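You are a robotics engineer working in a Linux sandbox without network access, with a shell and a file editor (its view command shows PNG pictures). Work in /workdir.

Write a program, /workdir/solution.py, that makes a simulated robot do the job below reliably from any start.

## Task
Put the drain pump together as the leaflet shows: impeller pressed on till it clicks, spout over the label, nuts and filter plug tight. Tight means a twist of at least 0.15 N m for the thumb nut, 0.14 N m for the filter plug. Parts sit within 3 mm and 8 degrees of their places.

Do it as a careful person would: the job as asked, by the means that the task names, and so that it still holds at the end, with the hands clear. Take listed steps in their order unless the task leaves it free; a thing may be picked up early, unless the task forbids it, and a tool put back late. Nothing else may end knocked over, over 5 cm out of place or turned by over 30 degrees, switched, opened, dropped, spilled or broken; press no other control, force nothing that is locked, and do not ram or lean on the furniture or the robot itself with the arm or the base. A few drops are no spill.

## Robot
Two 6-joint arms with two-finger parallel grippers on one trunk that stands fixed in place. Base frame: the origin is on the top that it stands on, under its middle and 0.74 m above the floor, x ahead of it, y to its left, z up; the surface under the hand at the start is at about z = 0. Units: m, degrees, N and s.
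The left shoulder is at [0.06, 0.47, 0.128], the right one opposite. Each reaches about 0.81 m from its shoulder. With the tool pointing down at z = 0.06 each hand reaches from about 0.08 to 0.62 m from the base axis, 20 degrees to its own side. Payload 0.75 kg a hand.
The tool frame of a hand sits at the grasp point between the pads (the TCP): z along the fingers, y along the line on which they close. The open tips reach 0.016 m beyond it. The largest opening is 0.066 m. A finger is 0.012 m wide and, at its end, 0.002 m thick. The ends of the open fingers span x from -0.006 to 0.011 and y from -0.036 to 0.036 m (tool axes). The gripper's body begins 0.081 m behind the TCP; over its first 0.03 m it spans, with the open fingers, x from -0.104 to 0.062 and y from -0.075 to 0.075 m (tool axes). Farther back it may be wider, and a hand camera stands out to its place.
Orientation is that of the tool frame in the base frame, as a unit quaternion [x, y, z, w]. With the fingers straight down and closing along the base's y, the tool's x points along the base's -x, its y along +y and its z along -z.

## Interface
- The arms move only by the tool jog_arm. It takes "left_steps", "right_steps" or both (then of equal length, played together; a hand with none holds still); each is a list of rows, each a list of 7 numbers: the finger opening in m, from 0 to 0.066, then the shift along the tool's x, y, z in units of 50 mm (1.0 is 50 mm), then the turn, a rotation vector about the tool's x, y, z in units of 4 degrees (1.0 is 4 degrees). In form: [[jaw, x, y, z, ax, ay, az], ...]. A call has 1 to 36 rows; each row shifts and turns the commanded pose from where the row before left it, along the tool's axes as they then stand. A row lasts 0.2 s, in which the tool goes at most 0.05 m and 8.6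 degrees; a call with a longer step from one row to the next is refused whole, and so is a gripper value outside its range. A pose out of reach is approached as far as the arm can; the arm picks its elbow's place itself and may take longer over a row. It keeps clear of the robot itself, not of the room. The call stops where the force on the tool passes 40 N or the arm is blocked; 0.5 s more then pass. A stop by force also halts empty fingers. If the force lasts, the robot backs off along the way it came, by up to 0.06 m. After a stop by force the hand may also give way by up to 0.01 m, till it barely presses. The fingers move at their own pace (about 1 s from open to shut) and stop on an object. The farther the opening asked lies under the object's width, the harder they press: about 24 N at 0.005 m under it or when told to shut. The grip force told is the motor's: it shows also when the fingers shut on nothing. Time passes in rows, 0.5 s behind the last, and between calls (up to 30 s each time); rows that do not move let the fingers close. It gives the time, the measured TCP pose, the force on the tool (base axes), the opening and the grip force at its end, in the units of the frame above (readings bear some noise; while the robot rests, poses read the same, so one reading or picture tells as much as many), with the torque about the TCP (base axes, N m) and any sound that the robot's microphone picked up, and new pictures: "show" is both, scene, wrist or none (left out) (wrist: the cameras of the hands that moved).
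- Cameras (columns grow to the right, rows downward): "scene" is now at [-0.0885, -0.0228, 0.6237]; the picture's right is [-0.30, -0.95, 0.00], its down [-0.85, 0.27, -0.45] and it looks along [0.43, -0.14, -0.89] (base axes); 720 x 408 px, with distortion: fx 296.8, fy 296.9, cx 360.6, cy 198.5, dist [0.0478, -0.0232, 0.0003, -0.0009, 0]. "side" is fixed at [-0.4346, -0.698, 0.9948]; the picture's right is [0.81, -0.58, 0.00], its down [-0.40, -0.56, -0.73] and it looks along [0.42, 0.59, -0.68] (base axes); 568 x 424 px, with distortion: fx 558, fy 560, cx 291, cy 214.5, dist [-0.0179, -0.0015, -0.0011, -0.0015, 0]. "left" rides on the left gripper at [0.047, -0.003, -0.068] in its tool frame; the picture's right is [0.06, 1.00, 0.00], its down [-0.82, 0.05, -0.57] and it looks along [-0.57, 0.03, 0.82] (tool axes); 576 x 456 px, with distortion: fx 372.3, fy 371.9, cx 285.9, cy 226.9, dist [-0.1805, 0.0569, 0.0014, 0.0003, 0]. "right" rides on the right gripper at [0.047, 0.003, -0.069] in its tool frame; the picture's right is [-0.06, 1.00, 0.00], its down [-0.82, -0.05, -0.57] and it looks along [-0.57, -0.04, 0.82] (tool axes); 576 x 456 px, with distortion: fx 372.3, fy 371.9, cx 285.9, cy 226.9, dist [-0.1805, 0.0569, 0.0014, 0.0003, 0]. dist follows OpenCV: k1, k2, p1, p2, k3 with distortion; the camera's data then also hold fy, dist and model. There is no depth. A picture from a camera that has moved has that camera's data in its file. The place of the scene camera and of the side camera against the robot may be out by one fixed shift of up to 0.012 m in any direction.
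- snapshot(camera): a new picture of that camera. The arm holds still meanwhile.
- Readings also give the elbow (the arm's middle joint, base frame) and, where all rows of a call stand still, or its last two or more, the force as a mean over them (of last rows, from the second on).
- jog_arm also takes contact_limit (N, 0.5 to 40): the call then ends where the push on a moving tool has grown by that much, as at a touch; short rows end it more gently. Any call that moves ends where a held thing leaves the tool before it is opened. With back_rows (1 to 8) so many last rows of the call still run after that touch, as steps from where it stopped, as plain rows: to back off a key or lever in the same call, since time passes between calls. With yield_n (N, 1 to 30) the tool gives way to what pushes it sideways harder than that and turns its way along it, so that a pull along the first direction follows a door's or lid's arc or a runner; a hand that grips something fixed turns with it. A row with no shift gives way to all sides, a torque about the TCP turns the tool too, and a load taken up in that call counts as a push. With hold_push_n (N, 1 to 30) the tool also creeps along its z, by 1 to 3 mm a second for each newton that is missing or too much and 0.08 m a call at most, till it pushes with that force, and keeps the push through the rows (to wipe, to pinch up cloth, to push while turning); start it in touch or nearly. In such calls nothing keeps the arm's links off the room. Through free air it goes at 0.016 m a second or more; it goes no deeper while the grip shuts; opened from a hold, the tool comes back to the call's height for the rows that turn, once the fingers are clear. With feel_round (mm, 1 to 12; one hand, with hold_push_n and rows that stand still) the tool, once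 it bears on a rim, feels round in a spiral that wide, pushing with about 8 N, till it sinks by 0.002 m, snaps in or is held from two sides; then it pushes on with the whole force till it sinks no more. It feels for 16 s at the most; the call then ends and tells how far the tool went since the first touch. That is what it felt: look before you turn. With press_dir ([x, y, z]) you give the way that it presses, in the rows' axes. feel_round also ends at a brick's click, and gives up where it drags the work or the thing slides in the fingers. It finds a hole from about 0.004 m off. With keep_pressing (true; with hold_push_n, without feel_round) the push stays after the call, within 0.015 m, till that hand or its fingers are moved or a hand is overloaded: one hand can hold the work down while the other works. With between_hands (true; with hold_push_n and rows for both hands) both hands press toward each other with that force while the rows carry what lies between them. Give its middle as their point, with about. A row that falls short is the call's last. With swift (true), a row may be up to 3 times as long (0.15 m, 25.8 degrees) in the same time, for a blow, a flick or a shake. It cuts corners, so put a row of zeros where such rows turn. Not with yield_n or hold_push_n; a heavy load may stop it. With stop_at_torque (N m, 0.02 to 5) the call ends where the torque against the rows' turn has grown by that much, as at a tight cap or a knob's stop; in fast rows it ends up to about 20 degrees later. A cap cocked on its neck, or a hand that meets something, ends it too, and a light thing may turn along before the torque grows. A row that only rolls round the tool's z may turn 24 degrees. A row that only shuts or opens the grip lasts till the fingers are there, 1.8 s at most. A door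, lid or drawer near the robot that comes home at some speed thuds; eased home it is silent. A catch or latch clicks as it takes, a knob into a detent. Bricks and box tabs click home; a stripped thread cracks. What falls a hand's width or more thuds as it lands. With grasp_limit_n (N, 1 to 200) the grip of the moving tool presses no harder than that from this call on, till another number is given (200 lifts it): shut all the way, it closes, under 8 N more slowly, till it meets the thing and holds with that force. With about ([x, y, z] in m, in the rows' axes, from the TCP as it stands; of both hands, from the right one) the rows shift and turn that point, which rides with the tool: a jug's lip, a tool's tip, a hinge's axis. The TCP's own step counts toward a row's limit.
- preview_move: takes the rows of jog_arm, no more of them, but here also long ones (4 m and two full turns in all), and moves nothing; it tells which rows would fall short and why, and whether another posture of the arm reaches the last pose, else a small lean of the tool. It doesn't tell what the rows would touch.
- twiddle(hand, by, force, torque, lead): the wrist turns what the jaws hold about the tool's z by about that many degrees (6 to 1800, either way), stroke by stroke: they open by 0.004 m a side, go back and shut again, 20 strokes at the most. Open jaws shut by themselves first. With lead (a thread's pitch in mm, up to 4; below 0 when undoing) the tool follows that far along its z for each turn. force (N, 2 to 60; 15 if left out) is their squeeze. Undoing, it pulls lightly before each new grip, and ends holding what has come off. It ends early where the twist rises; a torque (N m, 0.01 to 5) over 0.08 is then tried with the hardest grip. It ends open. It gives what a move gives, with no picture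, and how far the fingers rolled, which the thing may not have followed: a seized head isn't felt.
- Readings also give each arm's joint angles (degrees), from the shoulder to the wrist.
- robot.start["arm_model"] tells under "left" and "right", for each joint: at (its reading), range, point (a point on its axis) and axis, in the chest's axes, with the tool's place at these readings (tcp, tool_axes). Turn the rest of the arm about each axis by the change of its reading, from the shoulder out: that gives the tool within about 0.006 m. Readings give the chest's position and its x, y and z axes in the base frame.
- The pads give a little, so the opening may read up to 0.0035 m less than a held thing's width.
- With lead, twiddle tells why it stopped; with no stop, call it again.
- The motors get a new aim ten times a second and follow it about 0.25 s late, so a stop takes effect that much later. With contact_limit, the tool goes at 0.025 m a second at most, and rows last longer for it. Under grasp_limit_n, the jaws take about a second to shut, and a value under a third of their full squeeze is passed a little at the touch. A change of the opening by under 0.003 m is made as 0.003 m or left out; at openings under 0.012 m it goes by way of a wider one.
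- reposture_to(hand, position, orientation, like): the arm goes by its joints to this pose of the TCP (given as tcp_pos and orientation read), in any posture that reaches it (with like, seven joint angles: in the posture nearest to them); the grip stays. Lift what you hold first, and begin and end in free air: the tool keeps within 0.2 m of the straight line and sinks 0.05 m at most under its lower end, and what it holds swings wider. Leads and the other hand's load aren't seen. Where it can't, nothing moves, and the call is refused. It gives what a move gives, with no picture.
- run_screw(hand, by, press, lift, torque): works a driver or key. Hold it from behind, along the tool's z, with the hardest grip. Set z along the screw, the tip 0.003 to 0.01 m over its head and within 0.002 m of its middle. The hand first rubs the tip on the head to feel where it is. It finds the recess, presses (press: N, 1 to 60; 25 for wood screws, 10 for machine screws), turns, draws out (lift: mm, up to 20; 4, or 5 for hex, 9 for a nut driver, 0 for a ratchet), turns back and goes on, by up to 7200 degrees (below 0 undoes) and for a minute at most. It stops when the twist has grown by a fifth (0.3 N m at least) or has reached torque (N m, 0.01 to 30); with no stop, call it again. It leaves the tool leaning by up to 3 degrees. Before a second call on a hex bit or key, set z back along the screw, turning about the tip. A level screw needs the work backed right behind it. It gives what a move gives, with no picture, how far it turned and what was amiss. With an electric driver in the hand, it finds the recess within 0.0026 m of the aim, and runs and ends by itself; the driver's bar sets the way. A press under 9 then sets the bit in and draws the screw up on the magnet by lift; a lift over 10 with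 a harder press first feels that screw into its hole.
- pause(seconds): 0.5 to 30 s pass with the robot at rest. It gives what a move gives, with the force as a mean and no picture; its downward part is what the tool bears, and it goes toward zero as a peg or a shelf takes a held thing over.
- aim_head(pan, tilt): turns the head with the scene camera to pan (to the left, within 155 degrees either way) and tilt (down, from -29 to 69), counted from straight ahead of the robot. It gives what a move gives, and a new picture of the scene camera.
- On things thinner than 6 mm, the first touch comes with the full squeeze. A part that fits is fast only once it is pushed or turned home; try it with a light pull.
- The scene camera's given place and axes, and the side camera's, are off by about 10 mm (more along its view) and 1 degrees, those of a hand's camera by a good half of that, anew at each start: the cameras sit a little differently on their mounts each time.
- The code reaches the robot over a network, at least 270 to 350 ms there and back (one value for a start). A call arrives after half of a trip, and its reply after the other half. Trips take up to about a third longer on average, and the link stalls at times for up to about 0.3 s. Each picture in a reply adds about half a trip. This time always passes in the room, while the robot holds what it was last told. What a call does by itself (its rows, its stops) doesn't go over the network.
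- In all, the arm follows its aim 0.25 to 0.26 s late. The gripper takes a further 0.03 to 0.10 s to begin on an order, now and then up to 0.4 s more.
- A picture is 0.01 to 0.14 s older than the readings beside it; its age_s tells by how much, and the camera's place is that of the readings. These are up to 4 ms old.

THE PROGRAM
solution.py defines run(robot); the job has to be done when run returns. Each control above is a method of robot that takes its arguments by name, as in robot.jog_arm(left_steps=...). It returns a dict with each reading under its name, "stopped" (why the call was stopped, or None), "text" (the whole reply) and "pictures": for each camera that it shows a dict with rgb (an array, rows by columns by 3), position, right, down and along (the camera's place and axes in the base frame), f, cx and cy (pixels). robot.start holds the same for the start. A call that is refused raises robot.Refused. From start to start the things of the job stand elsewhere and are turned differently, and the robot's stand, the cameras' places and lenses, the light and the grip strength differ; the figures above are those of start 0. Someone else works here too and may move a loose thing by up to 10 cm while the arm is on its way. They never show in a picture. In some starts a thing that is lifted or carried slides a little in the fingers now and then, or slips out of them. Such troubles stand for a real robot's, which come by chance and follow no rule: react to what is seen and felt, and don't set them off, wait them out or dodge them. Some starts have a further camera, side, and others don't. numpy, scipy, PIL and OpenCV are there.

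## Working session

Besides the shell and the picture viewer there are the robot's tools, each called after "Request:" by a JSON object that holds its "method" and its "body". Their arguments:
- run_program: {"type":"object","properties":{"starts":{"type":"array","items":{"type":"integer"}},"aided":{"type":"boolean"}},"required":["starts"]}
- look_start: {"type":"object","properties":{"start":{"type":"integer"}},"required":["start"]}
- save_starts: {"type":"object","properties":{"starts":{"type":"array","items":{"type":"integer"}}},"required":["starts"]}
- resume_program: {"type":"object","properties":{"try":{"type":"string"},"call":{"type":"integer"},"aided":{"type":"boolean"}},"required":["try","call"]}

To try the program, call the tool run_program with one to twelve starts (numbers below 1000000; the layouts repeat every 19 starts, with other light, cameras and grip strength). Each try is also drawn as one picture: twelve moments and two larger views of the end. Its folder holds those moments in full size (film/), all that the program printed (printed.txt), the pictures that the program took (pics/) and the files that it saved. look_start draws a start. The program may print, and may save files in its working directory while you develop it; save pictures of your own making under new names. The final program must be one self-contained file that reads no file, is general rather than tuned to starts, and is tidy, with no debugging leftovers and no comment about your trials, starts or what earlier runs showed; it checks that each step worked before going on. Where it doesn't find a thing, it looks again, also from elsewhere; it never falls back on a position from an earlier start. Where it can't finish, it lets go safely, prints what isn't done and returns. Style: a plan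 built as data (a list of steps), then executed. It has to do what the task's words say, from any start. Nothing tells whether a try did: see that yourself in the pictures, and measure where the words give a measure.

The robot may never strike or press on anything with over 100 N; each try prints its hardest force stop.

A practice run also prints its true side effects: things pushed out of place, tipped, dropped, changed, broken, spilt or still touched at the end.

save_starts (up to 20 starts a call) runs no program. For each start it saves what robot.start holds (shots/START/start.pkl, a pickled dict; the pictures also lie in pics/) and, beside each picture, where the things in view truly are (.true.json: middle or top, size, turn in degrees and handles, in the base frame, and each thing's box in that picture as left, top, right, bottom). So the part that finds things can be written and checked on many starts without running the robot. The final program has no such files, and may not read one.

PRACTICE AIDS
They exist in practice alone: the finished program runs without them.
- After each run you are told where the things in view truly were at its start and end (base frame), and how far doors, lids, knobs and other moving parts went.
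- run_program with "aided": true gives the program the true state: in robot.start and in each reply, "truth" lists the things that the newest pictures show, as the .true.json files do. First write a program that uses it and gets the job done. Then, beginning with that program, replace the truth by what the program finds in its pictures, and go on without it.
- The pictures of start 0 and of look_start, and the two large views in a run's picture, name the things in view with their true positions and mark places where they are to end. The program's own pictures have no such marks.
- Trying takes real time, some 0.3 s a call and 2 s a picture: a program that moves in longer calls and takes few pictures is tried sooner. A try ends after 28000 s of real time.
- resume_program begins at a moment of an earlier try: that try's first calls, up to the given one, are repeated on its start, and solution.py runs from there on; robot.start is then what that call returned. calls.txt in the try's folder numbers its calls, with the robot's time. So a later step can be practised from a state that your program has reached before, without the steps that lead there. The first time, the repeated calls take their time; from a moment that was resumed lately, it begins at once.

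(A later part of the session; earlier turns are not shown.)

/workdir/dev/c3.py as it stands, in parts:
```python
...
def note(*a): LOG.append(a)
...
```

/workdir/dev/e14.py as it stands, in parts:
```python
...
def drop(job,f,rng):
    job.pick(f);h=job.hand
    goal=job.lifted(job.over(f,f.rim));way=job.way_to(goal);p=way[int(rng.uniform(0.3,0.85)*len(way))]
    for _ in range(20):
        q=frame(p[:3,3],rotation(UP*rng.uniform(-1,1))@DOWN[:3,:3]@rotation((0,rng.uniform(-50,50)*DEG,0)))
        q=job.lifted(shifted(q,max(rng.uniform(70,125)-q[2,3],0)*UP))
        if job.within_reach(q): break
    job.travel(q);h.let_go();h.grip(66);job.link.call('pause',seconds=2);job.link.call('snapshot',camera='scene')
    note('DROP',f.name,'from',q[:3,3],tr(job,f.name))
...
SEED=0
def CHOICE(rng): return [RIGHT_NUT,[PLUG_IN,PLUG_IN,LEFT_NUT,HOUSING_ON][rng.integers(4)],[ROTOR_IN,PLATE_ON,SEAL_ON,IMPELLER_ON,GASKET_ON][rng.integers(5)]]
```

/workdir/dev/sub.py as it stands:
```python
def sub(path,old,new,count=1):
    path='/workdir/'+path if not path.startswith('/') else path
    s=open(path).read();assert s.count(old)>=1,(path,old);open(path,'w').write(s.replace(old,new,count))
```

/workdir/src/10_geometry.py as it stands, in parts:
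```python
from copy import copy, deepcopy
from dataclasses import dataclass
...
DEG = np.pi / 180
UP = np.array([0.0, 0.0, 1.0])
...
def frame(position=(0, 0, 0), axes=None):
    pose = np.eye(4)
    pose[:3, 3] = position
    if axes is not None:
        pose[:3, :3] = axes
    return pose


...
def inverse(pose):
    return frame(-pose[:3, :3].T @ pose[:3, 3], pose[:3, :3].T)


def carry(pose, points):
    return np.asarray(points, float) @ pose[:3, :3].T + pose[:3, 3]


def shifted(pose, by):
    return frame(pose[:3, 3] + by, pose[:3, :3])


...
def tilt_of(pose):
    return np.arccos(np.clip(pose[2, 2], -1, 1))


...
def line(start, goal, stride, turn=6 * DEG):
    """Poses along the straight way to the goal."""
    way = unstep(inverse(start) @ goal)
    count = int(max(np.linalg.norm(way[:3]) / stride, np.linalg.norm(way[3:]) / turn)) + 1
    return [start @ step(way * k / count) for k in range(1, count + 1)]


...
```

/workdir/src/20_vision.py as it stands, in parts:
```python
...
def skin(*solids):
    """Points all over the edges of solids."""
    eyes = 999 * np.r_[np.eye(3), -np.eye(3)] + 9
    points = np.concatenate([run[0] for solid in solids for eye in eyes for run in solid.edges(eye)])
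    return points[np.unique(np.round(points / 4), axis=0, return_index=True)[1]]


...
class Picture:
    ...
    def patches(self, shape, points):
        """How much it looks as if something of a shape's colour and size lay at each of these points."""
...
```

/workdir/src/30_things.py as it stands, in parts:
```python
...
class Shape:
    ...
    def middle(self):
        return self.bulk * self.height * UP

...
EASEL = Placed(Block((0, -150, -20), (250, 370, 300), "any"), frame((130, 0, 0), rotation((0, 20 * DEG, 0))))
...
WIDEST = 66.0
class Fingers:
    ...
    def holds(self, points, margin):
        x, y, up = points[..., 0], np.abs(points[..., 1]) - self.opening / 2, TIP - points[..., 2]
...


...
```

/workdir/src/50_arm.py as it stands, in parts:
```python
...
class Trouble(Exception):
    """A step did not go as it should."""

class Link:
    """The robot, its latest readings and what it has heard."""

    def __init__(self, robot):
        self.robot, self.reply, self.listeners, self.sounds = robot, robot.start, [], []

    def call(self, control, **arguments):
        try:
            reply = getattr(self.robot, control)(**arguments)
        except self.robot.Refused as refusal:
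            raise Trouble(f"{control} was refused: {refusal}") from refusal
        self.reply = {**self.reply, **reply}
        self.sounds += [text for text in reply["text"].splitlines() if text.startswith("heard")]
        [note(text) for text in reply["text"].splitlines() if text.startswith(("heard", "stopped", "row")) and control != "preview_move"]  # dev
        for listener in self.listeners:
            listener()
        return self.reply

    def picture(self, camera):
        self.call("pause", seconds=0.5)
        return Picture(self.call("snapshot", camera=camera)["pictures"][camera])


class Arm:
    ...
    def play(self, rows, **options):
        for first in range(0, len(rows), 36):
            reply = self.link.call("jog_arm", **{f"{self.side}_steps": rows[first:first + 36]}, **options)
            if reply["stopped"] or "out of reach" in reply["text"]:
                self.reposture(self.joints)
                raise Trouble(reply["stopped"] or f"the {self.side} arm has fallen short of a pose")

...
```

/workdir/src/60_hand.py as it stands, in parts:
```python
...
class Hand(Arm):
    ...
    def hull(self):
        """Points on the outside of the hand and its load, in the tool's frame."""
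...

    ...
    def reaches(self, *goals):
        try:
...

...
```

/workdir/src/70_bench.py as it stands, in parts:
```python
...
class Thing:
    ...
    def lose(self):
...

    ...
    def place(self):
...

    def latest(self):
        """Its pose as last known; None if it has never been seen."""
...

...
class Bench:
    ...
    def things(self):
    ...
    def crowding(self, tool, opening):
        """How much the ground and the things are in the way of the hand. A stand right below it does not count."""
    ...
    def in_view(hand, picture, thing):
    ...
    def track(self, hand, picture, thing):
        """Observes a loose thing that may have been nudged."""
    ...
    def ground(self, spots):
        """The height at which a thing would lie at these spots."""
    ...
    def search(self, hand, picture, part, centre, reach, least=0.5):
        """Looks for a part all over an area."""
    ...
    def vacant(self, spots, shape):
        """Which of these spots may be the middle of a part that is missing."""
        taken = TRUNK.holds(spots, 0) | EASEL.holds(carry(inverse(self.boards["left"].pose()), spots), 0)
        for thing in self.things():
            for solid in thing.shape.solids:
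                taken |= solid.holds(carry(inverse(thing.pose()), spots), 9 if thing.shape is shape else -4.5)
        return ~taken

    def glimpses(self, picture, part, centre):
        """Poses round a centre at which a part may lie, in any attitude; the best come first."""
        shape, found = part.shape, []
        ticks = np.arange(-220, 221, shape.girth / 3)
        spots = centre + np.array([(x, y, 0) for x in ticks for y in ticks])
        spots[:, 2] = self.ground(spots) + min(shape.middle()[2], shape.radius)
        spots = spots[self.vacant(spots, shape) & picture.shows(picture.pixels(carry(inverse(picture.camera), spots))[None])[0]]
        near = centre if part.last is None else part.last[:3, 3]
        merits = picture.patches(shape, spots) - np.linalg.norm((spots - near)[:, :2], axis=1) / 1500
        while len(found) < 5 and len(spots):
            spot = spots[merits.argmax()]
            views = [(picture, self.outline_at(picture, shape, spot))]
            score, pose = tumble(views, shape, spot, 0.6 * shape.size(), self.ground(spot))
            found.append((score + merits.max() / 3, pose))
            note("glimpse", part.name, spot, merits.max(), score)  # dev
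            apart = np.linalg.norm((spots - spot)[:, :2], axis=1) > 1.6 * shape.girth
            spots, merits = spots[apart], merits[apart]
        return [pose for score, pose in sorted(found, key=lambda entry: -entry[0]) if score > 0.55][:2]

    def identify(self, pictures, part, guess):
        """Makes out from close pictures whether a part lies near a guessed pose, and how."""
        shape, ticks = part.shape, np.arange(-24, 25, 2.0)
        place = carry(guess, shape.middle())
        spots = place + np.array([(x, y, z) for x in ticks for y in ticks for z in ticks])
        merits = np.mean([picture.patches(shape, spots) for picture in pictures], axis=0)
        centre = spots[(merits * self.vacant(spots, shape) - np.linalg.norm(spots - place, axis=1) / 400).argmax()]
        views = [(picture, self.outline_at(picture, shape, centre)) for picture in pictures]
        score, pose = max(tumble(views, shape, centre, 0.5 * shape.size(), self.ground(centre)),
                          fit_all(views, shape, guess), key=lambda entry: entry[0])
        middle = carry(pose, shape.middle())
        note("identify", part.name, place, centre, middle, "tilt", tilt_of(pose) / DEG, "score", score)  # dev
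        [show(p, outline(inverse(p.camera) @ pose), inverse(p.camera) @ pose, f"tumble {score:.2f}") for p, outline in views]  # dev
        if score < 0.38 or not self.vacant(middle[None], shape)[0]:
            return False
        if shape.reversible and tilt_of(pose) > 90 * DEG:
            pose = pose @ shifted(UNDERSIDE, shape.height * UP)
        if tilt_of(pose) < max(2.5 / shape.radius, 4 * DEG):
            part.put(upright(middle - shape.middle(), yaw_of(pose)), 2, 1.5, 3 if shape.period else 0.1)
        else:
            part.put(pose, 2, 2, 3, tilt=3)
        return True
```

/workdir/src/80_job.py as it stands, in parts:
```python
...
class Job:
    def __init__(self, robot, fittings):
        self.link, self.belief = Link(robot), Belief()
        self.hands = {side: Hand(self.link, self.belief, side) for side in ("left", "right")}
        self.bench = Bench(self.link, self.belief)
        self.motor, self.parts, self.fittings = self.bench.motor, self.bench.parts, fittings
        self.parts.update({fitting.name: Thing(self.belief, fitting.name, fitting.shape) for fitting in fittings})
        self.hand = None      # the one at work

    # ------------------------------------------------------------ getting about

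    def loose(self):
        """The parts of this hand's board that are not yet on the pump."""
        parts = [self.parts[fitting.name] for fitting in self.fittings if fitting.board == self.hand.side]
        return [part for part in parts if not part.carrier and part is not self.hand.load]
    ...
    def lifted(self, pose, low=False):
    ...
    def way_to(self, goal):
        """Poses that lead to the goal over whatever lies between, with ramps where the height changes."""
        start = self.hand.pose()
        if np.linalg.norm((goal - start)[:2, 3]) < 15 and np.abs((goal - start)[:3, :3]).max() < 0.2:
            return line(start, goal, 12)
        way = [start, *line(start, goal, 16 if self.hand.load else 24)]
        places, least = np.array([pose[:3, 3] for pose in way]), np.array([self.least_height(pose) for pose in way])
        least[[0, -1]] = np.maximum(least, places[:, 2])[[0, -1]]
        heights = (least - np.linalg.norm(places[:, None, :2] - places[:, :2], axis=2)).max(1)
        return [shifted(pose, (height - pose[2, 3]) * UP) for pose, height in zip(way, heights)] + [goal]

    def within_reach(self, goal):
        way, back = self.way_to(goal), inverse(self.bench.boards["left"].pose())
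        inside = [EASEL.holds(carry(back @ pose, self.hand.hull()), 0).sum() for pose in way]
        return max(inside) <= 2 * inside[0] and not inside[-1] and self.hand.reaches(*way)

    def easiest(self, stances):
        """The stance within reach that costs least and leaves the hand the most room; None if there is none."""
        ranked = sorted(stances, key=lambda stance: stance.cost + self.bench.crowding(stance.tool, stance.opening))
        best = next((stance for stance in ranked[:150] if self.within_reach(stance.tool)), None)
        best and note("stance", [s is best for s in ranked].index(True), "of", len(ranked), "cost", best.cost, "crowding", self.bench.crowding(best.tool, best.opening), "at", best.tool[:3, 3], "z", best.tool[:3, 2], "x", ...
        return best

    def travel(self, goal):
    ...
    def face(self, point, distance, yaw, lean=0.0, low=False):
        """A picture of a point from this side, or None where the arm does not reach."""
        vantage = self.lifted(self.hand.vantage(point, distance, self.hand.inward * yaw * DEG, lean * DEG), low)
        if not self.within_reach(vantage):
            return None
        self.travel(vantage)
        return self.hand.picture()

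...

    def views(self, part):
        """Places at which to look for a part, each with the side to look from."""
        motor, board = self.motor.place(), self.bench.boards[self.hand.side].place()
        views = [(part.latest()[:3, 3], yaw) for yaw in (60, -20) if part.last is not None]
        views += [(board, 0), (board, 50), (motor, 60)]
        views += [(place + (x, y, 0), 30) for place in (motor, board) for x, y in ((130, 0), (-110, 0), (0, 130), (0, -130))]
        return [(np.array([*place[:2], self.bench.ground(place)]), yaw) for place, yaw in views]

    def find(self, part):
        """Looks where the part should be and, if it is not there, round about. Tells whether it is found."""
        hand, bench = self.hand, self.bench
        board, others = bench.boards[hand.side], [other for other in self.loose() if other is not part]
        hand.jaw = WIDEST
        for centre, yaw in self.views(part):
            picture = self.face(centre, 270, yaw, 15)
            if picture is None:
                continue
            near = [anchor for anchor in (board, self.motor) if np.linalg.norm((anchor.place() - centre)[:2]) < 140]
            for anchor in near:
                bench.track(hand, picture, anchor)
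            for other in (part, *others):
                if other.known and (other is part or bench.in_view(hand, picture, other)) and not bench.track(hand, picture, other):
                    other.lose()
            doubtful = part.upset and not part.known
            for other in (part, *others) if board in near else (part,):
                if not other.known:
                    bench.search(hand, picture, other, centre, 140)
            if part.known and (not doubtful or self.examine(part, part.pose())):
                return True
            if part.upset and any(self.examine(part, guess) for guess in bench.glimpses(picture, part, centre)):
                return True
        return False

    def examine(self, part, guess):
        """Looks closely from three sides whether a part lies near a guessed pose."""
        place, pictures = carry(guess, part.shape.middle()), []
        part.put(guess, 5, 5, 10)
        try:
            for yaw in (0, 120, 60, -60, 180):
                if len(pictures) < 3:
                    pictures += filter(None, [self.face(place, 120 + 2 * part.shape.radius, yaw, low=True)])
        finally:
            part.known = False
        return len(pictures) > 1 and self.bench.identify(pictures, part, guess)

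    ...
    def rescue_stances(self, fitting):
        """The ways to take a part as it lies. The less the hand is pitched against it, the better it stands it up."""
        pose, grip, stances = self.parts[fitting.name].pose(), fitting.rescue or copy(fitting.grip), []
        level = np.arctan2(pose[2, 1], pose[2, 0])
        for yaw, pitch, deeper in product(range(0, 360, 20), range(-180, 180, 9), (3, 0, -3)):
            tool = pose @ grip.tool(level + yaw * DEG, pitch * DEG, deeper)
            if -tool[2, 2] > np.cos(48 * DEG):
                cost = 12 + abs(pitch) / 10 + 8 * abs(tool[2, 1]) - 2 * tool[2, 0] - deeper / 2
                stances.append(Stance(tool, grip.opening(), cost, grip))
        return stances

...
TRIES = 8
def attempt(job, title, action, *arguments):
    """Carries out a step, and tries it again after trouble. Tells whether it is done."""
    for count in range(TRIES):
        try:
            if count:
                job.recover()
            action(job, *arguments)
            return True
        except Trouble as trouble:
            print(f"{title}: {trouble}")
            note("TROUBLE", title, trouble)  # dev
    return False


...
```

View /workdir/runs/041_start28/film.png

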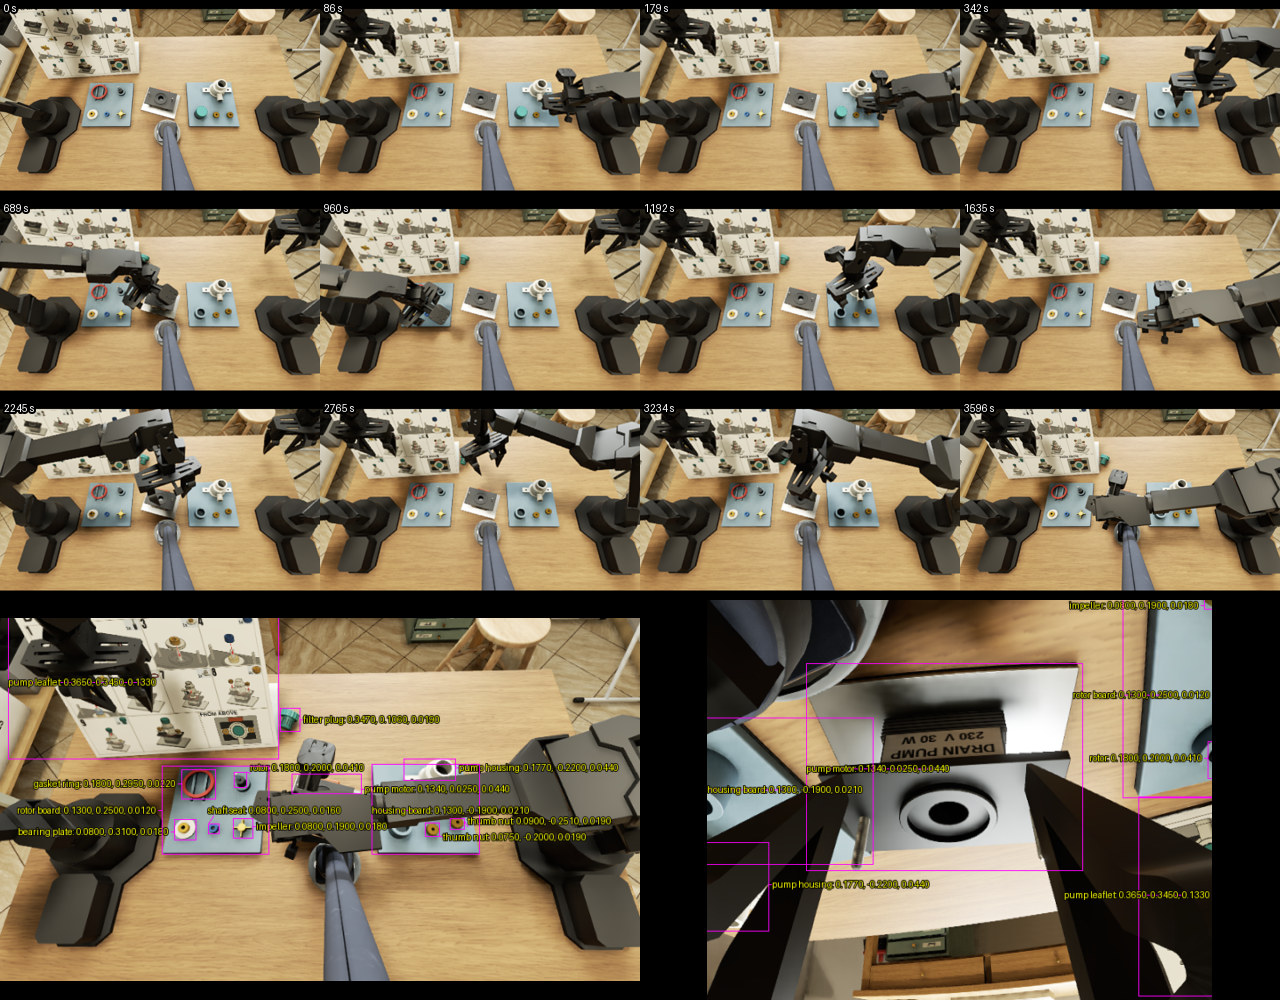

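```bash
cd /workdir && cat >> dev/sub.py <<'EOF'
V='/workdir/src/20_vision.py';T='/workdir/src/30_things.py';B='/workdir/src/70_bench.py';H='/workdir/src/60_hand.py';A='/workdir/src/50_arm.py';J='/workdir/src/80_job.py';G='/workdir/src/10_geometry.py'
def cut(path,a,b,new):
    s=open(path).read();assert s.count(a)==1,(a,s.count(a));i=s.index(a);j=s.index(b,i);open(path,'w').write(s[:i]+new+s[j:])
EOF
cat > /tmp/ed.py <<'EOF'
exec(open('/workdir/dev/sub.py').read())
sub(G,"from copy import","from contextlib import suppress\nfrom copy import")
sub(A,'''class Link:''','''class FellShort(Trouble):
    """The arm has stopped short of a pose, to keep clear of the robot."""


class Link:''')
sub(A,'''raise Trouble(reply["stopped"] or f"the {self.side} arm has fallen short of a pose")''','''raise Trouble(reply["stopped"]) if reply["stopped"] else FellShort(f"the {self.side} arm has fallen short")''')
sub(B,'''spots), 0)
        for thing in self.things():''','''spots), -35)
        for thing in self.things():''')
sub(B,'''        """Poses round a centre at which a part may lie, in any attitude; the best come first."""''','''        """The two likeliest poses of a part that may lie anyhow round a centre, each with its promise."""''')
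sub(B,"return [pose for score, pose in sorted(found, key=lambda entry: -entry[0]) if score > 0.55][:2]","return sorted(found, key=lambda entry: -entry[0])[:2]")
sub(B,'''        note("identify", part.name, place, centre, middle, "tilt", tilt_of(pose) / DEG, "score", score)  # dev
''','''        merit = np.mean([picture.patches(shape, middle[None]) for picture in pictures])
        note("identify", part.name, place.round(), middle.round(), "tilt", tilt_of(pose) / DEG, "score", score, "merit", merit)  # dev
''')
sub(B,'''        if score < 0.38 or not self.vacant(middle[None], shape)[0]:
            return False
''','''        if score < 0.38 or score + merit / 3 < 0.5 or not self.vacant(middle[None], shape)[0]:
            return False
        pose = shifted(pose, np.clip(self.ground(middle) - carry(pose, skin(*shape.solids))[:, 2].min(), 0, 3) * UP)
''')
sub(J,'''        self.hand = None      # the one at work
''','''        self.hand = None      # the one at work
        self.troubles, self.random = 0, np.random.default_rng(1)

    def whim(self, size):
        """A random change, which keeps a step that is tried again from going the same way."""
        return self.random.uniform(-size, size) * min(self.troubles / 3, 1)
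''')
sub(J,'''        return [shifted(pose, (height - pose[2, 3]) * UP) for pose, height in zip(way, heights)] + [goal]
''','''        way = [shifted(pose, (height - pose[2, 3]) * UP) for pose, height in zip(way, heights)]
        return way + line(way[-1], goal, 12)
''')
cut(J,"    def within_reach(self, goal):","    def easiest",'''    def within_reach(self, goal, *further):
        """Whether the hand gets to a goal, and from there straight on, without meeting the leaflet."""
        way, back = self.way_to(goal) + list(further), inverse(self.bench.boards["left"].pose())
        hulls = [carry(back @ pose, self.hand.hull()) for pose in way]
        inside = [EASEL.holds(points[points[:, 2] > 45], 0).sum() for points in hulls]
        return max(inside) <= 2 * inside[0] and not inside[-1] and self.hand.reaches(*way)

''')
sub(J,'''        ranked = sorted(stances, key=lambda stance: stance.cost + self.bench.crowding(stance.tool, stance.opening))
        best = next((stance for stance in ranked[:150] if self.within_reach(stance.tool)), None)
''','''        ranked = sorted(stances, key=lambda stance: stance.cost + self.bench.crowding(stance.tool, stance.opening) + self.whim(4))
        best = next((stance for stance in ranked[:200] if self.within_reach(stance.tool @ frame((0, 0, -70)), stance.tool)), None)
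''')
sub(J,'''        vantage = self.lifted(self.hand.vantage(point, distance, self.hand.inward * yaw * DEG, lean * DEG), low)
        if not self.within_reach(vantage):
            return None
        self.travel(vantage)
''','''        yaw = self.hand.inward * yaw + self.whim(35)
        vantage = self.lifted(self.hand.vantage(point, distance, yaw * DEG, lean * DEG), low)
        if not self.within_reach(vantage):
            return None
        with suppress(FellShort):
            self.travel(vantage)
''')
cut(J,"    def views(self, part):","    def examine",'''    def views(self, part):
        """Places at which to look for a part, each with the side to look from. A board that holds
        something not yet seen comes first."""
        board = self.bench.boards[self.hand.side].place()
        home = board if part.latest() is None else part.latest()[:3, 3]
        grid = [np.array([x, self.hand.inward * y, 0.0]) for x in range(110, 480, 120) for y in range(-360, 130, 120)]
        views = [(board, 0)] * (part.last is None or any(other.latest() is None for other in self.loose()))
        views += [(home, 60), (home, -20)]
        views += [(place, 40) for place in sorted(grid, key=lambda place: np.linalg.norm(place - home))]
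        return [(np.array([*place[:2], self.bench.ground(place)]), yaw) for place, yaw in views]

    def take_stock(self, picture, centre, sought):
        """Learns from a wide picture where the motor, the board and its other parts are."""
        hand, bench, board = self.hand, self.bench, self.bench.boards[self.hand.side]
        near = [anchor for anchor in (board, self.motor) if np.linalg.norm((anchor.place() - centre)[:2]) < 140]
        others = [part for part in self.loose() if part is not sought]
        for anchor in near:
            bench.track(hand, picture, anchor)
        for part in others:
            if part.known and bench.in_view(hand, picture, part) and not bench.track(hand, picture, part):
                part.lose()
        for part in others:
            if board in near and not part.known:
                bench.search(hand, picture, part, centre, 140)

    def find(self, part):
        """Looks where the part should be and, if it is not there, all over the table. Tells whether it is found."""
        hand, bench, leads = self.hand, self.bench, []
        hand.jaw = WIDEST
        for centre, yaw in self.views(part):
            picture = self.face(centre, 270, yaw, 15)
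            if picture is None:
                continue
            self.take_stock(picture, centre, part)
            if part.known:
                if not bench.in_view(hand, picture, part):
                    continue
                if bench.track(hand, picture, part):
                    return True
                part.lose()
            if bench.search(hand, picture, part, centre, 140) and (not part.upset or self.examine(part, part.pose())):
                return True
            for promise, guess in bench.glimpses(picture, part, centre) if part.upset else ():
                if promise < 0.7:
                    leads.append((promise, guess))
                elif self.examine(part, guess):
                    return True
        return any(self.examine(part, guess) for _, guess in sorted(leads, key=lambda lead: -lead[0])[:3])

''')
sub(J,"range(-180, 180, 9), (3, 0, -3)):","range(-180, 180, 9), (3, 0, -2, -4)):")
sub(J,"cost = 12 + abs(pitch) / 10","cost = 12 + abs(pitch) / 7")
sub(J,'''    for count in range(TRIES):
        try:
            if count:
''','''    for job.troubles in range(TRIES):
        try:
            if job.troubles:
''')
sub('/workdir/dev/e14.py',"SEED=0","SEED=1")
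sub('/workdir/dev/e14.py',"rng.uniform(-50,50)*DEG","rng.uniform(-40,40)*DEG")
sub('/workdir/dev/e14.py',"return [RIGHT_NUT,[PLUG_IN,PLUG_IN,LEFT_NUT,HOUSING_ON][rng.integers(4)],[ROTOR_IN,PLATE_ON,SEAL_ON,IMPELLER_ON,GASKET_ON][rng.integers(5)]]","return [[ROTOR_IN,ROTOR_IN,PLATE_ON,SEAL_ON,IMPELLER_ON,GASKET_ON][rng.integers(6)],[PLUG_IN,LEFT_NUT,RIGHT_NUT,HOUSING_ON][rng.integers(4)]]")
EOF
python3 /tmp/ed.py && python3 build.py dev dev/e14.py
cat > dev/lg.sh <<'EOF'
#!/bin/bash
# lg.sh RUN PATTERN [starts] : short log lines
for d in /workdir/runs/$1_start${3:-*}; do echo "== ${d##*start}"; grep -E "$2" $d/log.txt | cut -c1-${W:-150} | head -${N:-14}; done
EOF
chmod +x dev/lg.sh
```

```text
2174 lines
```

Request:
{"method": "run_program", "body": {"starts": [0,3,5,7,10,12,13,17,44,45], "aided": true}}

```text
start 0: the program ran to its end; ended at 592 s after 315 calls; force stops 0; side effects: none; picture: runs/042_start0/film.png
truly, at the start (base frame, m): pump motor middle [0.19, -0.032, 0.044], turned -101.0 degrees; rotor middle [0.23, 0.15, 0.041], turned -90.0 degrees; bearing plate middle [0.13, 0.26, 0.018], turned -90.0 degrees; shaft seal middle [0.13, 0.2, 0.016], turned -90.0 degrees; gasket ring middle [0.23, 0.245, 0.022], turned -90.0 degrees; pump housing middle [0.227, -0.27, 0.044], turned -90.0 degrees; impeller middle [0.13, 0.14, 0.018], turned -90.0 degrees; thumb nut middle [0.125, -0.25, 0.019], turned 0.0 degrees; thumb nut middle [0.125, -0.305, 0.019], turned 0.0 degrees; filter plug middle [0.13, -0.185, 0.036], turned 0.0 degrees; pump leaflet middle [0.403, 0.309, 0.133], turned -89.0 degrees; rotor board middle [0.18, 0.2, 0.012], turned -90.0 degrees; housing board middle [0.18, -0.24, 0.021], turned -90.0 degrees
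truly, at the end (base frame, m): pump motor middle [0.19, -0.032, 0.044], turned -101.0 degrees; rotor middle [0.23, 0.15, 0.041], turned -90.0 degrees; bearing plate middle [0.13, 0.26, 0.018], turned -90.0 degrees; shaft seal middle [0.13, 0.2, 0.016], turned -90.0 degrees; gasket ring middle [0.178, 0.179, 0.014], turned -22.0 degrees; pump housing middle [0.227, -0.27, 0.044], turned -90.0 degrees; impeller middle [0.158, 0.129, 0.018], turned -87.0 degrees; thumb nut middle [0.125, -0.25, 0.019], turned 0.0 degrees; thumb nut middle [0.125, -0.305, 0.019], turned 0.0 degrees; filter plug middle [0.2, -0.18, 0.032], turned 131.0 degrees; housing board middle [0.18, -0.24, 0.021], turned -90.0 degrees; pump leaflet middle [0.403, 0.309, 0.133], turned -89.0 degrees; rotor board middle [0.18, 0.2, 0.012], turned -90.0 degrees

start 3: the program ran to its end; ended at 794 s after 412 calls; force stops 0; side effects: none; picture: runs/042_start3/film.png
truly, at the start (base frame, m): pump motor middle [0.241, 0.032, 0.044], turned -70.0 degrees; rotor middle [0.33, 0.2, 0.041], turned -90.0 degrees; bearing plate middle [0.23, 0.31, 0.018], turned -90.0 degrees; shaft seal middle [0.23, 0.25, 0.016], turned -90.0 degrees; gasket ring middle [0.33, 0.295, 0.022], turned -90.0 degrees; pump housing middle [0.339, -0.22, 0.044], turned -90.0 degrees; impeller middle [0.23, 0.19, 0.018], turned -90.0 degrees; thumb nut middle [0.237, -0.2, 0.019], turned 0.0 degrees; thumb nut middle [0.237, -0.255, 0.019], turned 0.0 degrees; filter plug middle [0.242, -0.135, 0.036], turned 0.0 degrees; pump leaflet middle [0.496, 0.403, 0.133], turned -90.0 degrees; rotor board middle [0.28, 0.25, 0.012], turned -90.0 degrees; housing board middle [0.292, -0.19, 0.021],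 turned -90.0 degrees
truly, at the end (base frame, m): pump motor middle [0.241, 0.032, 0.044], turned -70.0 degrees; rotor middle [0.282, 0.229, 0.041], turned 168.0 degrees; bearing plate middle [0.23, 0.31, 0.018], turned -90.0 degrees; shaft seal middle [0.23, 0.25, 0.016], turned -90.0 degrees; gasket ring middle [0.33, 0.295, 0.022], turned -90.0 degrees; pump housing middle [0.339, -0.22, 0.044], turned -90.0 degrees; impeller middle [0.23, 0.19, 0.018], turned -90.0 degrees; thumb nut middle [0.237, -0.2, 0.019], turned 0.0 degrees; thumb nut middle [0.281, 0.19, 0.019], turned -91.0 degrees; filter plug middle [0.242, -0.135, 0.036], turned 0.0 degrees; rotor board middle [0.28, 0.25, 0.012], turned -90.0 degrees; housing board middle [0.292, -0.19, 0.021], turned -90.0 degrees; pump leaflet middle [0.496, 0.403, 0.133], turned -90.0 degrees
pick: the rotor is not where it was
pick: the rotor is not where it was

start 5: the program ran to its end; ended at 793 s after 372 calls; force stops 0; side effects: pump rotor on the floor; picture: runs/042_start5/film.png
truly, at the start (base frame, m): pump motor middle [0.284, 0.02, 0.044], turned -97.0 degrees; rotor middle [0.33, 0.199, 0.041], turned -87.0 degrees; bearing plate middle [0.224, 0.304, 0.018], turned -87.0 degrees; shaft seal middle [0.227, 0.244, 0.016], turned -87.0 degrees; gasket ring middle [0.325, 0.294, 0.022], turned -87.0 degrees; pump housing middle [0.327, -0.22, 0.044], turned -90.0 degrees; impeller middle [0.23, 0.184, 0.018], turned -87.0 degrees; thumb nut middle [0.225, -0.2, 0.019], turned 0.0 degrees; thumb nut middle [0.225, -0.255, 0.019], turned 0.0 degrees; filter plug middle [0.23, -0.135, 0.036], turned 0.0 degrees; rotor board middle [0.277, 0.246, 0.012], turned -87.0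 degrees; pump leaflet middle [0.508, 0.398, 0.133], turned -93.0 degrees; housing board middle [0.28, -0.19, 0.021], turned -90.0 degrees
truly, at the end (base frame, m): pump motor middle [0.284, 0.02, 0.044], turned -97.0 degrees; rotor middle [1.027, -0.052, -0.73], turned -113.0 degrees; bearing plate middle [0.224, 0.304, 0.018], turned -87.0 degrees; shaft seal middle [0.227, 0.244, 0.016], turned -87.0 degrees; gasket ring middle [0.325, 0.294, 0.022], turned -87.0 degrees; pump housing middle [0.327, -0.22, 0.044], turned -90.0 degrees; impeller middle [0.23, 0.184, 0.018], turned -87.0 degrees; thumb nut middle [0.225, -0.2, 0.019], turned 0.0 degrees; thumb nut middle [0.225, -0.255, 0.019], turned 0.0 degrees; filter plug middle [0.23, -0.135, 0.036], turned 0.0 degrees; housing board middle [0.28, -0.19, 0.021], turned -90.0 degrees; rotor board middle [0.277, 0.246, 0.012], turned -87.0 degrees; pump leaflet middle [0.508, 0.398, 0.133], turned -93.0 degrees
drop: the rotor is not where it was
pick: the rotor is not where it was
pick: the fingers have not closed on the rotor
pick: the fingers have not closed on the rotor
pick: the left arm has not got to its goal
pick: the rotor is not where it was
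pick: the rotor is not where it was
pick: the rotor is not where it was
pick: the rotor is not where it was

start 7: the program ran to its end; ended at 954 s after 504 calls; force stops 1, the hardest at 50 N; side effects: none; picture: runs/042_start7/film.png
truly, at the start (base frame, m): pump motor middle [0.193, 0.0, 0.044], turned -96.0 degrees; rotor middle [0.23, 0.15, 0.041], turned -90.0 degrees; bearing plate middle [0.13, 0.26, 0.018], turned -90.0 degrees; shaft seal middle [0.13, 0.2, 0.016], turned -90.0 degrees; gasket ring middle [0.23, 0.245, 0.022], turned -90.0 degrees; pump housing middle [0.244, -0.261, 0.044], turned -86.0 degrees; impeller middle [0.13, 0.14, 0.018], turned -90.0 degrees; thumb nut middle [0.141, -0.248, 0.019], turned 4.0 degrees; thumb nut middle [0.145, -0.303, 0.019], turned 4.0 degrees; filter plug middle [0.141, -0.183, 0.036], turned 4.0 degrees; pump leaflet middle [0.407, 0.34, 0.133], turned -90.0 degrees; rotor board middle [0.18, 0.2, 0.012], turned -90.0 degrees; housing board middle [0.195, -0.235, 0.021], turned -86.0 degrees
truly, at the end (base frame, m): pump motor middle [0.193, 0.0, 0.044], turned -96.0 degrees; rotor middle [0.179, 0.175, 0.041], turned 60.0 degrees; bearing plate middle [0.133, 0.254, 0.018], turned -90.0 degrees; shaft seal middle [0.103, 0.156, 0.016], turned -91.0 degrees; gasket ring middle [0.233, 0.238, 0.022], turned -90.0 degrees; pump housing middle [0.244, -0.262, 0.044], turned -86.0 degrees; impeller middle [0.132, 0.134, 0.018], turned -91.0 degrees; thumb nut middle [0.141, -0.25, 0.019], turned 4.0 degrees; thumb nut middle [0.157, -0.3, 0.019], turned -21.0 degrees; filter plug middle [0.141, -0.185, 0.036], turned 4.0 degrees; housing board middle [0.195, -0.236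, 0.021], turned -86.0 degrees; pump leaflet middle [0.407, 0.34, 0.133], turned -90.0 degrees; rotor board middle [0.183, 0.193, 0.012], turned -90.0 degrees
pick: the rotor is not where it was
pick: stopped in row 6 (left hand): the force on the tool passed its limit at 50 N (the readings are from after the stop); the commanded pose is now the measured one
pick: the rotor is not where it was
pick: the fingers have not closed on the rotor

start 10: the program ran to its end; ended at 639 s after 365 calls; force stops 0; side effects: none; picture: runs/042_start10/film.png
truly, at the start (base frame, m): pump motor middle [0.134, 0.02, 0.044], turned -107.0 degrees; rotor middle [0.18, 0.2, 0.041], turned -90.0 degrees; bearing plate middle [0.08, 0.31, 0.018], turned -90.0 degrees; shaft seal middle [0.08, 0.25, 0.016], turned -90.0 degrees; gasket ring middle [0.18, 0.295, 0.022], turned -90.0 degrees; pump housing middle [0.176, -0.219, 0.044], turned -92.0 degrees; impeller middle [0.08, 0.19, 0.018], turned -90.0 degrees; thumb nut middle [0.075, -0.195, 0.019], turned -2.0 degrees; thumb nut middle [0.073, -0.25, 0.019], turned -2.0 degrees; filter plug middle [0.082, -0.13, 0.036], turned -2.0 degrees; pump leaflet middle [0.381, 0.369, 0.133], turned -92.0 degrees; housing board middle [0.13, -0.187, 0.021], turned -92.0 degrees; rotor board middle [0.13, 0.25, 0.012], turned -90.0 degrees
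truly, at the end (base frame, m): pump motor middle [0.134, 0.02, 0.044], turned -107.0 degrees; rotor middle [0.18, 0.2, 0.041], turned -90.0 degrees; bearing plate middle [0.069, 0.312, 0.018], turned -79.0 degrees; shaft seal middle [0.08, 0.25, 0.016], turned -90.0 degrees; gasket ring middle [0.18, 0.295, 0.022], turned -90.0 degrees; pump housing middle [0.176, -0.219, 0.044], turned -92.0 degrees; impeller middle [0.08, 0.19, 0.018], turned -90.0 degrees; thumb nut middle [0.075, -0.195, 0.019], turned -2.0 degrees; thumb nut middle [0.133, 0.229, 0.019], turned 138.0 degrees; filter plug middle [0.082, -0.13, 0.036], turned -2.0 degrees; rotor board middle [0.13, 0.25, 0.012], turned -90.0 degrees; pump leaflet middle [0.381, 0.369, 0.133], turned -92.0 degrees; housing board middle [0.13, -0.187, 0.021], turned -92.0 degrees
drop: the left nut has slipped out of the fingers
drop: the left nut has slipped out of the fingers

start 12: the program ran to its end; ended at 667 s after 406 calls; force stops 0; side effects: none; picture: runs/042_start12/film.png
truly, at the start (base frame, m): pump motor middle [0.14, 0.038, 0.044], turned -71.0 degrees; rotor middle [0.18, 0.2, 0.041], turned -90.0 degrees; bearing plate middle [0.08, 0.31, 0.018], turned -90.0 degrees; shaft seal middle [0.08, 0.25, 0.016], turned -90.0 degrees; gasket ring middle [0.18, 0.295, 0.022], turned -90.0 degrees; pump housing middle [0.196, -0.212, 0.044], turned -88.0 degrees; impeller middle [0.08, 0.19, 0.018], turned -90.0 degrees; thumb nut middle [0.094, -0.196, 0.019], turned 2.0 degrees; thumb nut middle [0.096, -0.251, 0.019], turned 2.0 degrees; filter plug middle [0.096, -0.131, 0.036], turned 2.0 degrees; pump leaflet middle [0.366, 0.359, 0.133], turned -84.0 degrees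; rotor board middle [0.13, 0.25, 0.012], turned -90.0 degrees; housing board middle [0.148, -0.184, 0.021], turned -88.0 degrees
truly, at the end (base frame, m): pump motor middle [0.14, 0.038, 0.044], turned -71.0 degrees; rotor middle [0.18, 0.2, 0.041], turned -90.0 degrees; bearing plate middle [0.08, 0.31, 0.018], turned -90.0 degrees; shaft seal middle [0.08, 0.25, 0.016], turned -90.0 degrees; gasket ring middle [0.18, 0.295, 0.022], turned -90.0 degrees; pump housing middle [0.196, -0.212, 0.044], turned -88.0 degrees; impeller middle [0.108, 0.191, 0.018], turned -47.0 degrees; thumb nut middle [0.094, -0.197, 0.019], turned 2.0 degrees; thumb nut middle [0.096, -0.252, 0.019], turned 2.0 degrees; filter plug middle [0.165, -0.125, 0.032], turned -119.0 degrees; housing board middle [0.148, -0.184, 0.021], turned -88.0 degrees; pump leaflet middle [0.366, 0.359, 0.133], turned -84.0 degrees; rotor board middle [0.13, 0.25, 0.012], turned -90.0 degrees
pick: the impeller is not where it was

start 13: the program ran to its end; ended at 643 s after 354 calls; force stops 0; side effects: none; picture: runs/042_start13/film.png
truly, at the start (base frame, m): pump motor middle [0.137, 0.047, 0.044], turned -80.0 degrees; rotor middle [0.18, 0.2, 0.041], turned -90.0 degrees; bearing plate middle [0.08, 0.31, 0.018], turned -90.0 degrees; shaft seal middle [0.08, 0.25, 0.016], turned -90.0 degrees; gasket ring middle [0.18, 0.295, 0.022], turned -90.0 degrees; pump housing middle [0.177, -0.22, 0.044], turned -90.0 degrees; impeller middle [0.08, 0.19, 0.018], turned -90.0 degrees; thumb nut middle [0.075, -0.2, 0.019], turned 0.0 degrees; thumb nut middle [0.075, -0.255, 0.019], turned 0.0 degrees; filter plug middle [0.08, -0.135, 0.036], turned 0.0 degrees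; pump leaflet middle [0.386, 0.355, 0.133], turned -91.0 degrees; rotor board middle [0.13, 0.25, 0.012], turned -90.0 degrees; housing board middle [0.13, -0.19, 0.021], turned -90.0 degrees
truly, at the end (base frame, m): pump motor middle [0.137, 0.047, 0.044], turned -80.0 degrees; rotor middle [0.18, 0.2, 0.041], turned -90.0 degrees; bearing plate middle [0.08, 0.31, 0.018], turned -90.0 degrees; shaft seal middle [0.109, 0.25, 0.016], turned -112.0 degrees; gasket ring middle [0.18, 0.295, 0.022], turned -90.0 degrees; pump housing middle [0.177, -0.22, 0.044], turned -90.0 degrees; impeller middle [0.08, 0.19, 0.018], turned -90.0 degrees; thumb nut middle [0.075, -0.2, 0.019], turned 0.0 degrees; thumb nut middle [0.09, -0.252, 0.019], turned -126.0 degrees; filter plug middle [0.08, -0.135, 0.036], turned 0.0 degrees; housing board middle [0.13, -0.19, 0.021], turned -90.0 degrees; pump leaflet middle [0.386, 0.355, 0.133], turned -91.0 degrees; rotor board middle [0.13, 0.25, 0.012], turned -90.0 degrees
drop: the right nut is not where it was
pick: the right nut is not where it was

start 17: the program ran to its end; ended at 950 s after 447 calls; force stops 0; side effects: none; picture: runs/042_start17/film.png
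truly, at the start (base frame, m): pump motor middle [0.226, 0.037, 0.044], turned -102.0 degrees; rotor middle [0.33, 0.2, 0.041], turned -90.0 degrees; bearing plate middle [0.23, 0.31, 0.018], turned -90.0 degrees; shaft seal middle [0.23, 0.25, 0.016], turned -90.0 degrees; gasket ring middle [0.33, 0.295, 0.022], turned -90.0 degrees; pump housing middle [0.33, -0.213, 0.044], turned -92.0 degrees; impeller middle [0.23, 0.19, 0.018], turned -90.0 degrees; thumb nut middle [0.229, -0.19, 0.019], turned -2.0 degrees; thumb nut middle [0.227, -0.245, 0.019], turned -2.0 degrees; filter plug middle [0.236, -0.125, 0.036], turned -2.0 degrees; housing board middle [0.284, -0.182, 0.021], turned -92.0 degrees; rotor board middle [0.28, 0.25, 0.012], turned -90.0 degrees; pump leaflet middle [0.504, 0.401, 0.133], turned -89.0 degrees
truly, at the end (base frame, m): pump motor middle [0.226, 0.037, 0.044], turned -102.0 degrees; rotor middle [0.33, 0.2, 0.041], turned -90.0 degrees; bearing plate middle [0.23, 0.31, 0.018], turned -90.0 degrees; shaft seal middle [0.258, 0.248, 0.016], turned 53.0 degrees; gasket ring middle [0.33, 0.295, 0.022], turned -90.0 degrees; pump housing middle [0.331, -0.213, 0.044], turned -92.0 degrees; impeller middle [0.23, 0.19, 0.018], turned -90.0 degrees; thumb nut middle [0.229, -0.19, 0.019], turned -2.0 degrees; thumb nut middle [0.228, -0.245, 0.019], turned -2.0 degrees; filter plug middle [0.307, -0.123, 0.032], turned 174.0 degrees; housing board middle [0.284, -0.182, 0.021], turned -92.0 degrees; rotor board middle [0.28, 0.25, 0.012], turned -90.0 degrees; pump leaflet middle [0.504, 0.401, 0.133], turned -89.0 degrees

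start 44: the program ran to its end; ended at 655 s after 351 calls; force stops 0; side effects: none; picture: runs/042_start44/film.png
truly, at the start (base frame, m): pump motor middle [0.138, 0.023, 0.044], turned -83.0 degrees; rotor middle [0.18, 0.2, 0.041], turned -90.0 degrees; bearing plate middle [0.08, 0.31, 0.018], turned -90.0 degrees; shaft seal middle [0.08, 0.25, 0.016], turned -90.0 degrees; gasket ring middle [0.18, 0.295, 0.022], turned -90.0 degrees; pump housing middle [0.194, -0.213, 0.044], turned -93.0 degrees; impeller middle [0.08, 0.19, 0.018], turned -90.0 degrees; thumb nut middle [0.093, -0.187, 0.019], turned -3.0 degrees; thumb nut middle [0.09, -0.242, 0.019], turned -3.0 degrees; filter plug middle [0.101, -0.123, 0.036], turned -3.0 degrees; pump leaflet middle [0.364, 0.336, 0.133], turned -93.0 degrees; rotor board middle [0.13, 0.25, 0.012], turned -90.0 degrees; housing board middle [0.148, -0.18, 0.021], turned -93.0 degrees
truly, at the end (base frame, m): pump motor middle [0.138, 0.023, 0.044], turned -83.0 degrees; rotor middle [0.131, 0.23, 0.041], turned -15.0 degrees; bearing plate middle [0.08, 0.31, 0.018], turned -90.0 degrees; shaft seal middle [0.08, 0.25, 0.016], turned -90.0 degrees; gasket ring middle [0.18, 0.295, 0.022], turned -90.0 degrees; pump housing middle [0.194, -0.213, 0.044], turned -93.0 degrees; impeller middle [0.08, 0.19, 0.018], turned -90.0 degrees; thumb nut middle [0.093, -0.187, 0.019], turned -3.0 degrees; thumb nut middle [0.131, 0.189, 0.019], turned 93.0 degrees; filter plug middle [0.101, -0.123, 0.036], turned -3.0 degrees; rotor board middle [0.13, 0.25, 0.012], turned -90.0 degrees; pump leaflet middle [0.364, 0.336, 0.133], turned -93.0 degrees; housing board middle [0.148, -0.18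, 0.021], turned -93.0 degrees
drop: the left nut is not where it was
put: the left nut has slipped out of the fingers

start 45: the program ran to its end; ended at 509 s after 285 calls; force stops 0; side effects: none; picture: runs/042_start45/film.png
truly, at the start (base frame, m): pump motor middle [0.193, 0.0, 0.044], turned -96.0 degrees; rotor middle [0.23, 0.15, 0.041], turned -90.0 degrees; bearing plate middle [0.13, 0.26, 0.018], turned -90.0 degrees; shaft seal middle [0.13, 0.2, 0.016], turned -90.0 degrees; gasket ring middle [0.23, 0.245, 0.022], turned -90.0 degrees; pump housing middle [0.244, -0.261, 0.044], turned -86.0 degrees; impeller middle [0.13, 0.14, 0.018], turned -90.0 degrees; thumb nut middle [0.141, -0.248, 0.019], turned 4.0 degrees; thumb nut middle [0.145, -0.303, 0.019], turned 4.0 degrees; filter plug middle [0.141, -0.183, 0.036], turned 4.0 degrees; pump leaflet middle [0.407, 0.34, 0.133], turned -90.0 degrees; housing board middle [0.195, -0.235, 0.021], turned -86.0 degrees; rotor board middle [0.18, 0.2, 0.012], turned -90.0 degrees
truly, at the end (base frame, m): pump motor middle [0.193, 0.0, 0.044], turned -96.0 degrees; rotor middle [0.229, 0.152, 0.041], turned -84.0 degrees; bearing plate middle [0.128, 0.262, 0.018], turned -89.0 degrees; shaft seal middle [0.129, 0.202, 0.016], turned -89.0 degrees; gasket ring middle [0.18, 0.183, 0.014], turned -107.0 degrees; pump housing middle [0.244, -0.261, 0.044], turned -86.0 degrees; impeller middle [0.13, 0.142, 0.018], turned -89.0 degrees; thumb nut middle [0.141, -0.248, 0.019], turned 4.0 degrees; thumb nut middle [0.145, -0.303, 0.019], turned 4.0 degrees; filter plug middle [0.212, -0.173, 0.032], turned 31.0 degrees; housing board middle [0.195, -0.234, 0.021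], turned -86.0 degrees; pump leaflet middle [0.407, 0.34, 0.133], turned -90.0 degrees; rotor board middle [0.179, 0.202, 0.012], turned -89.0 degrees
pick: the left arm cannot reach a pose
```

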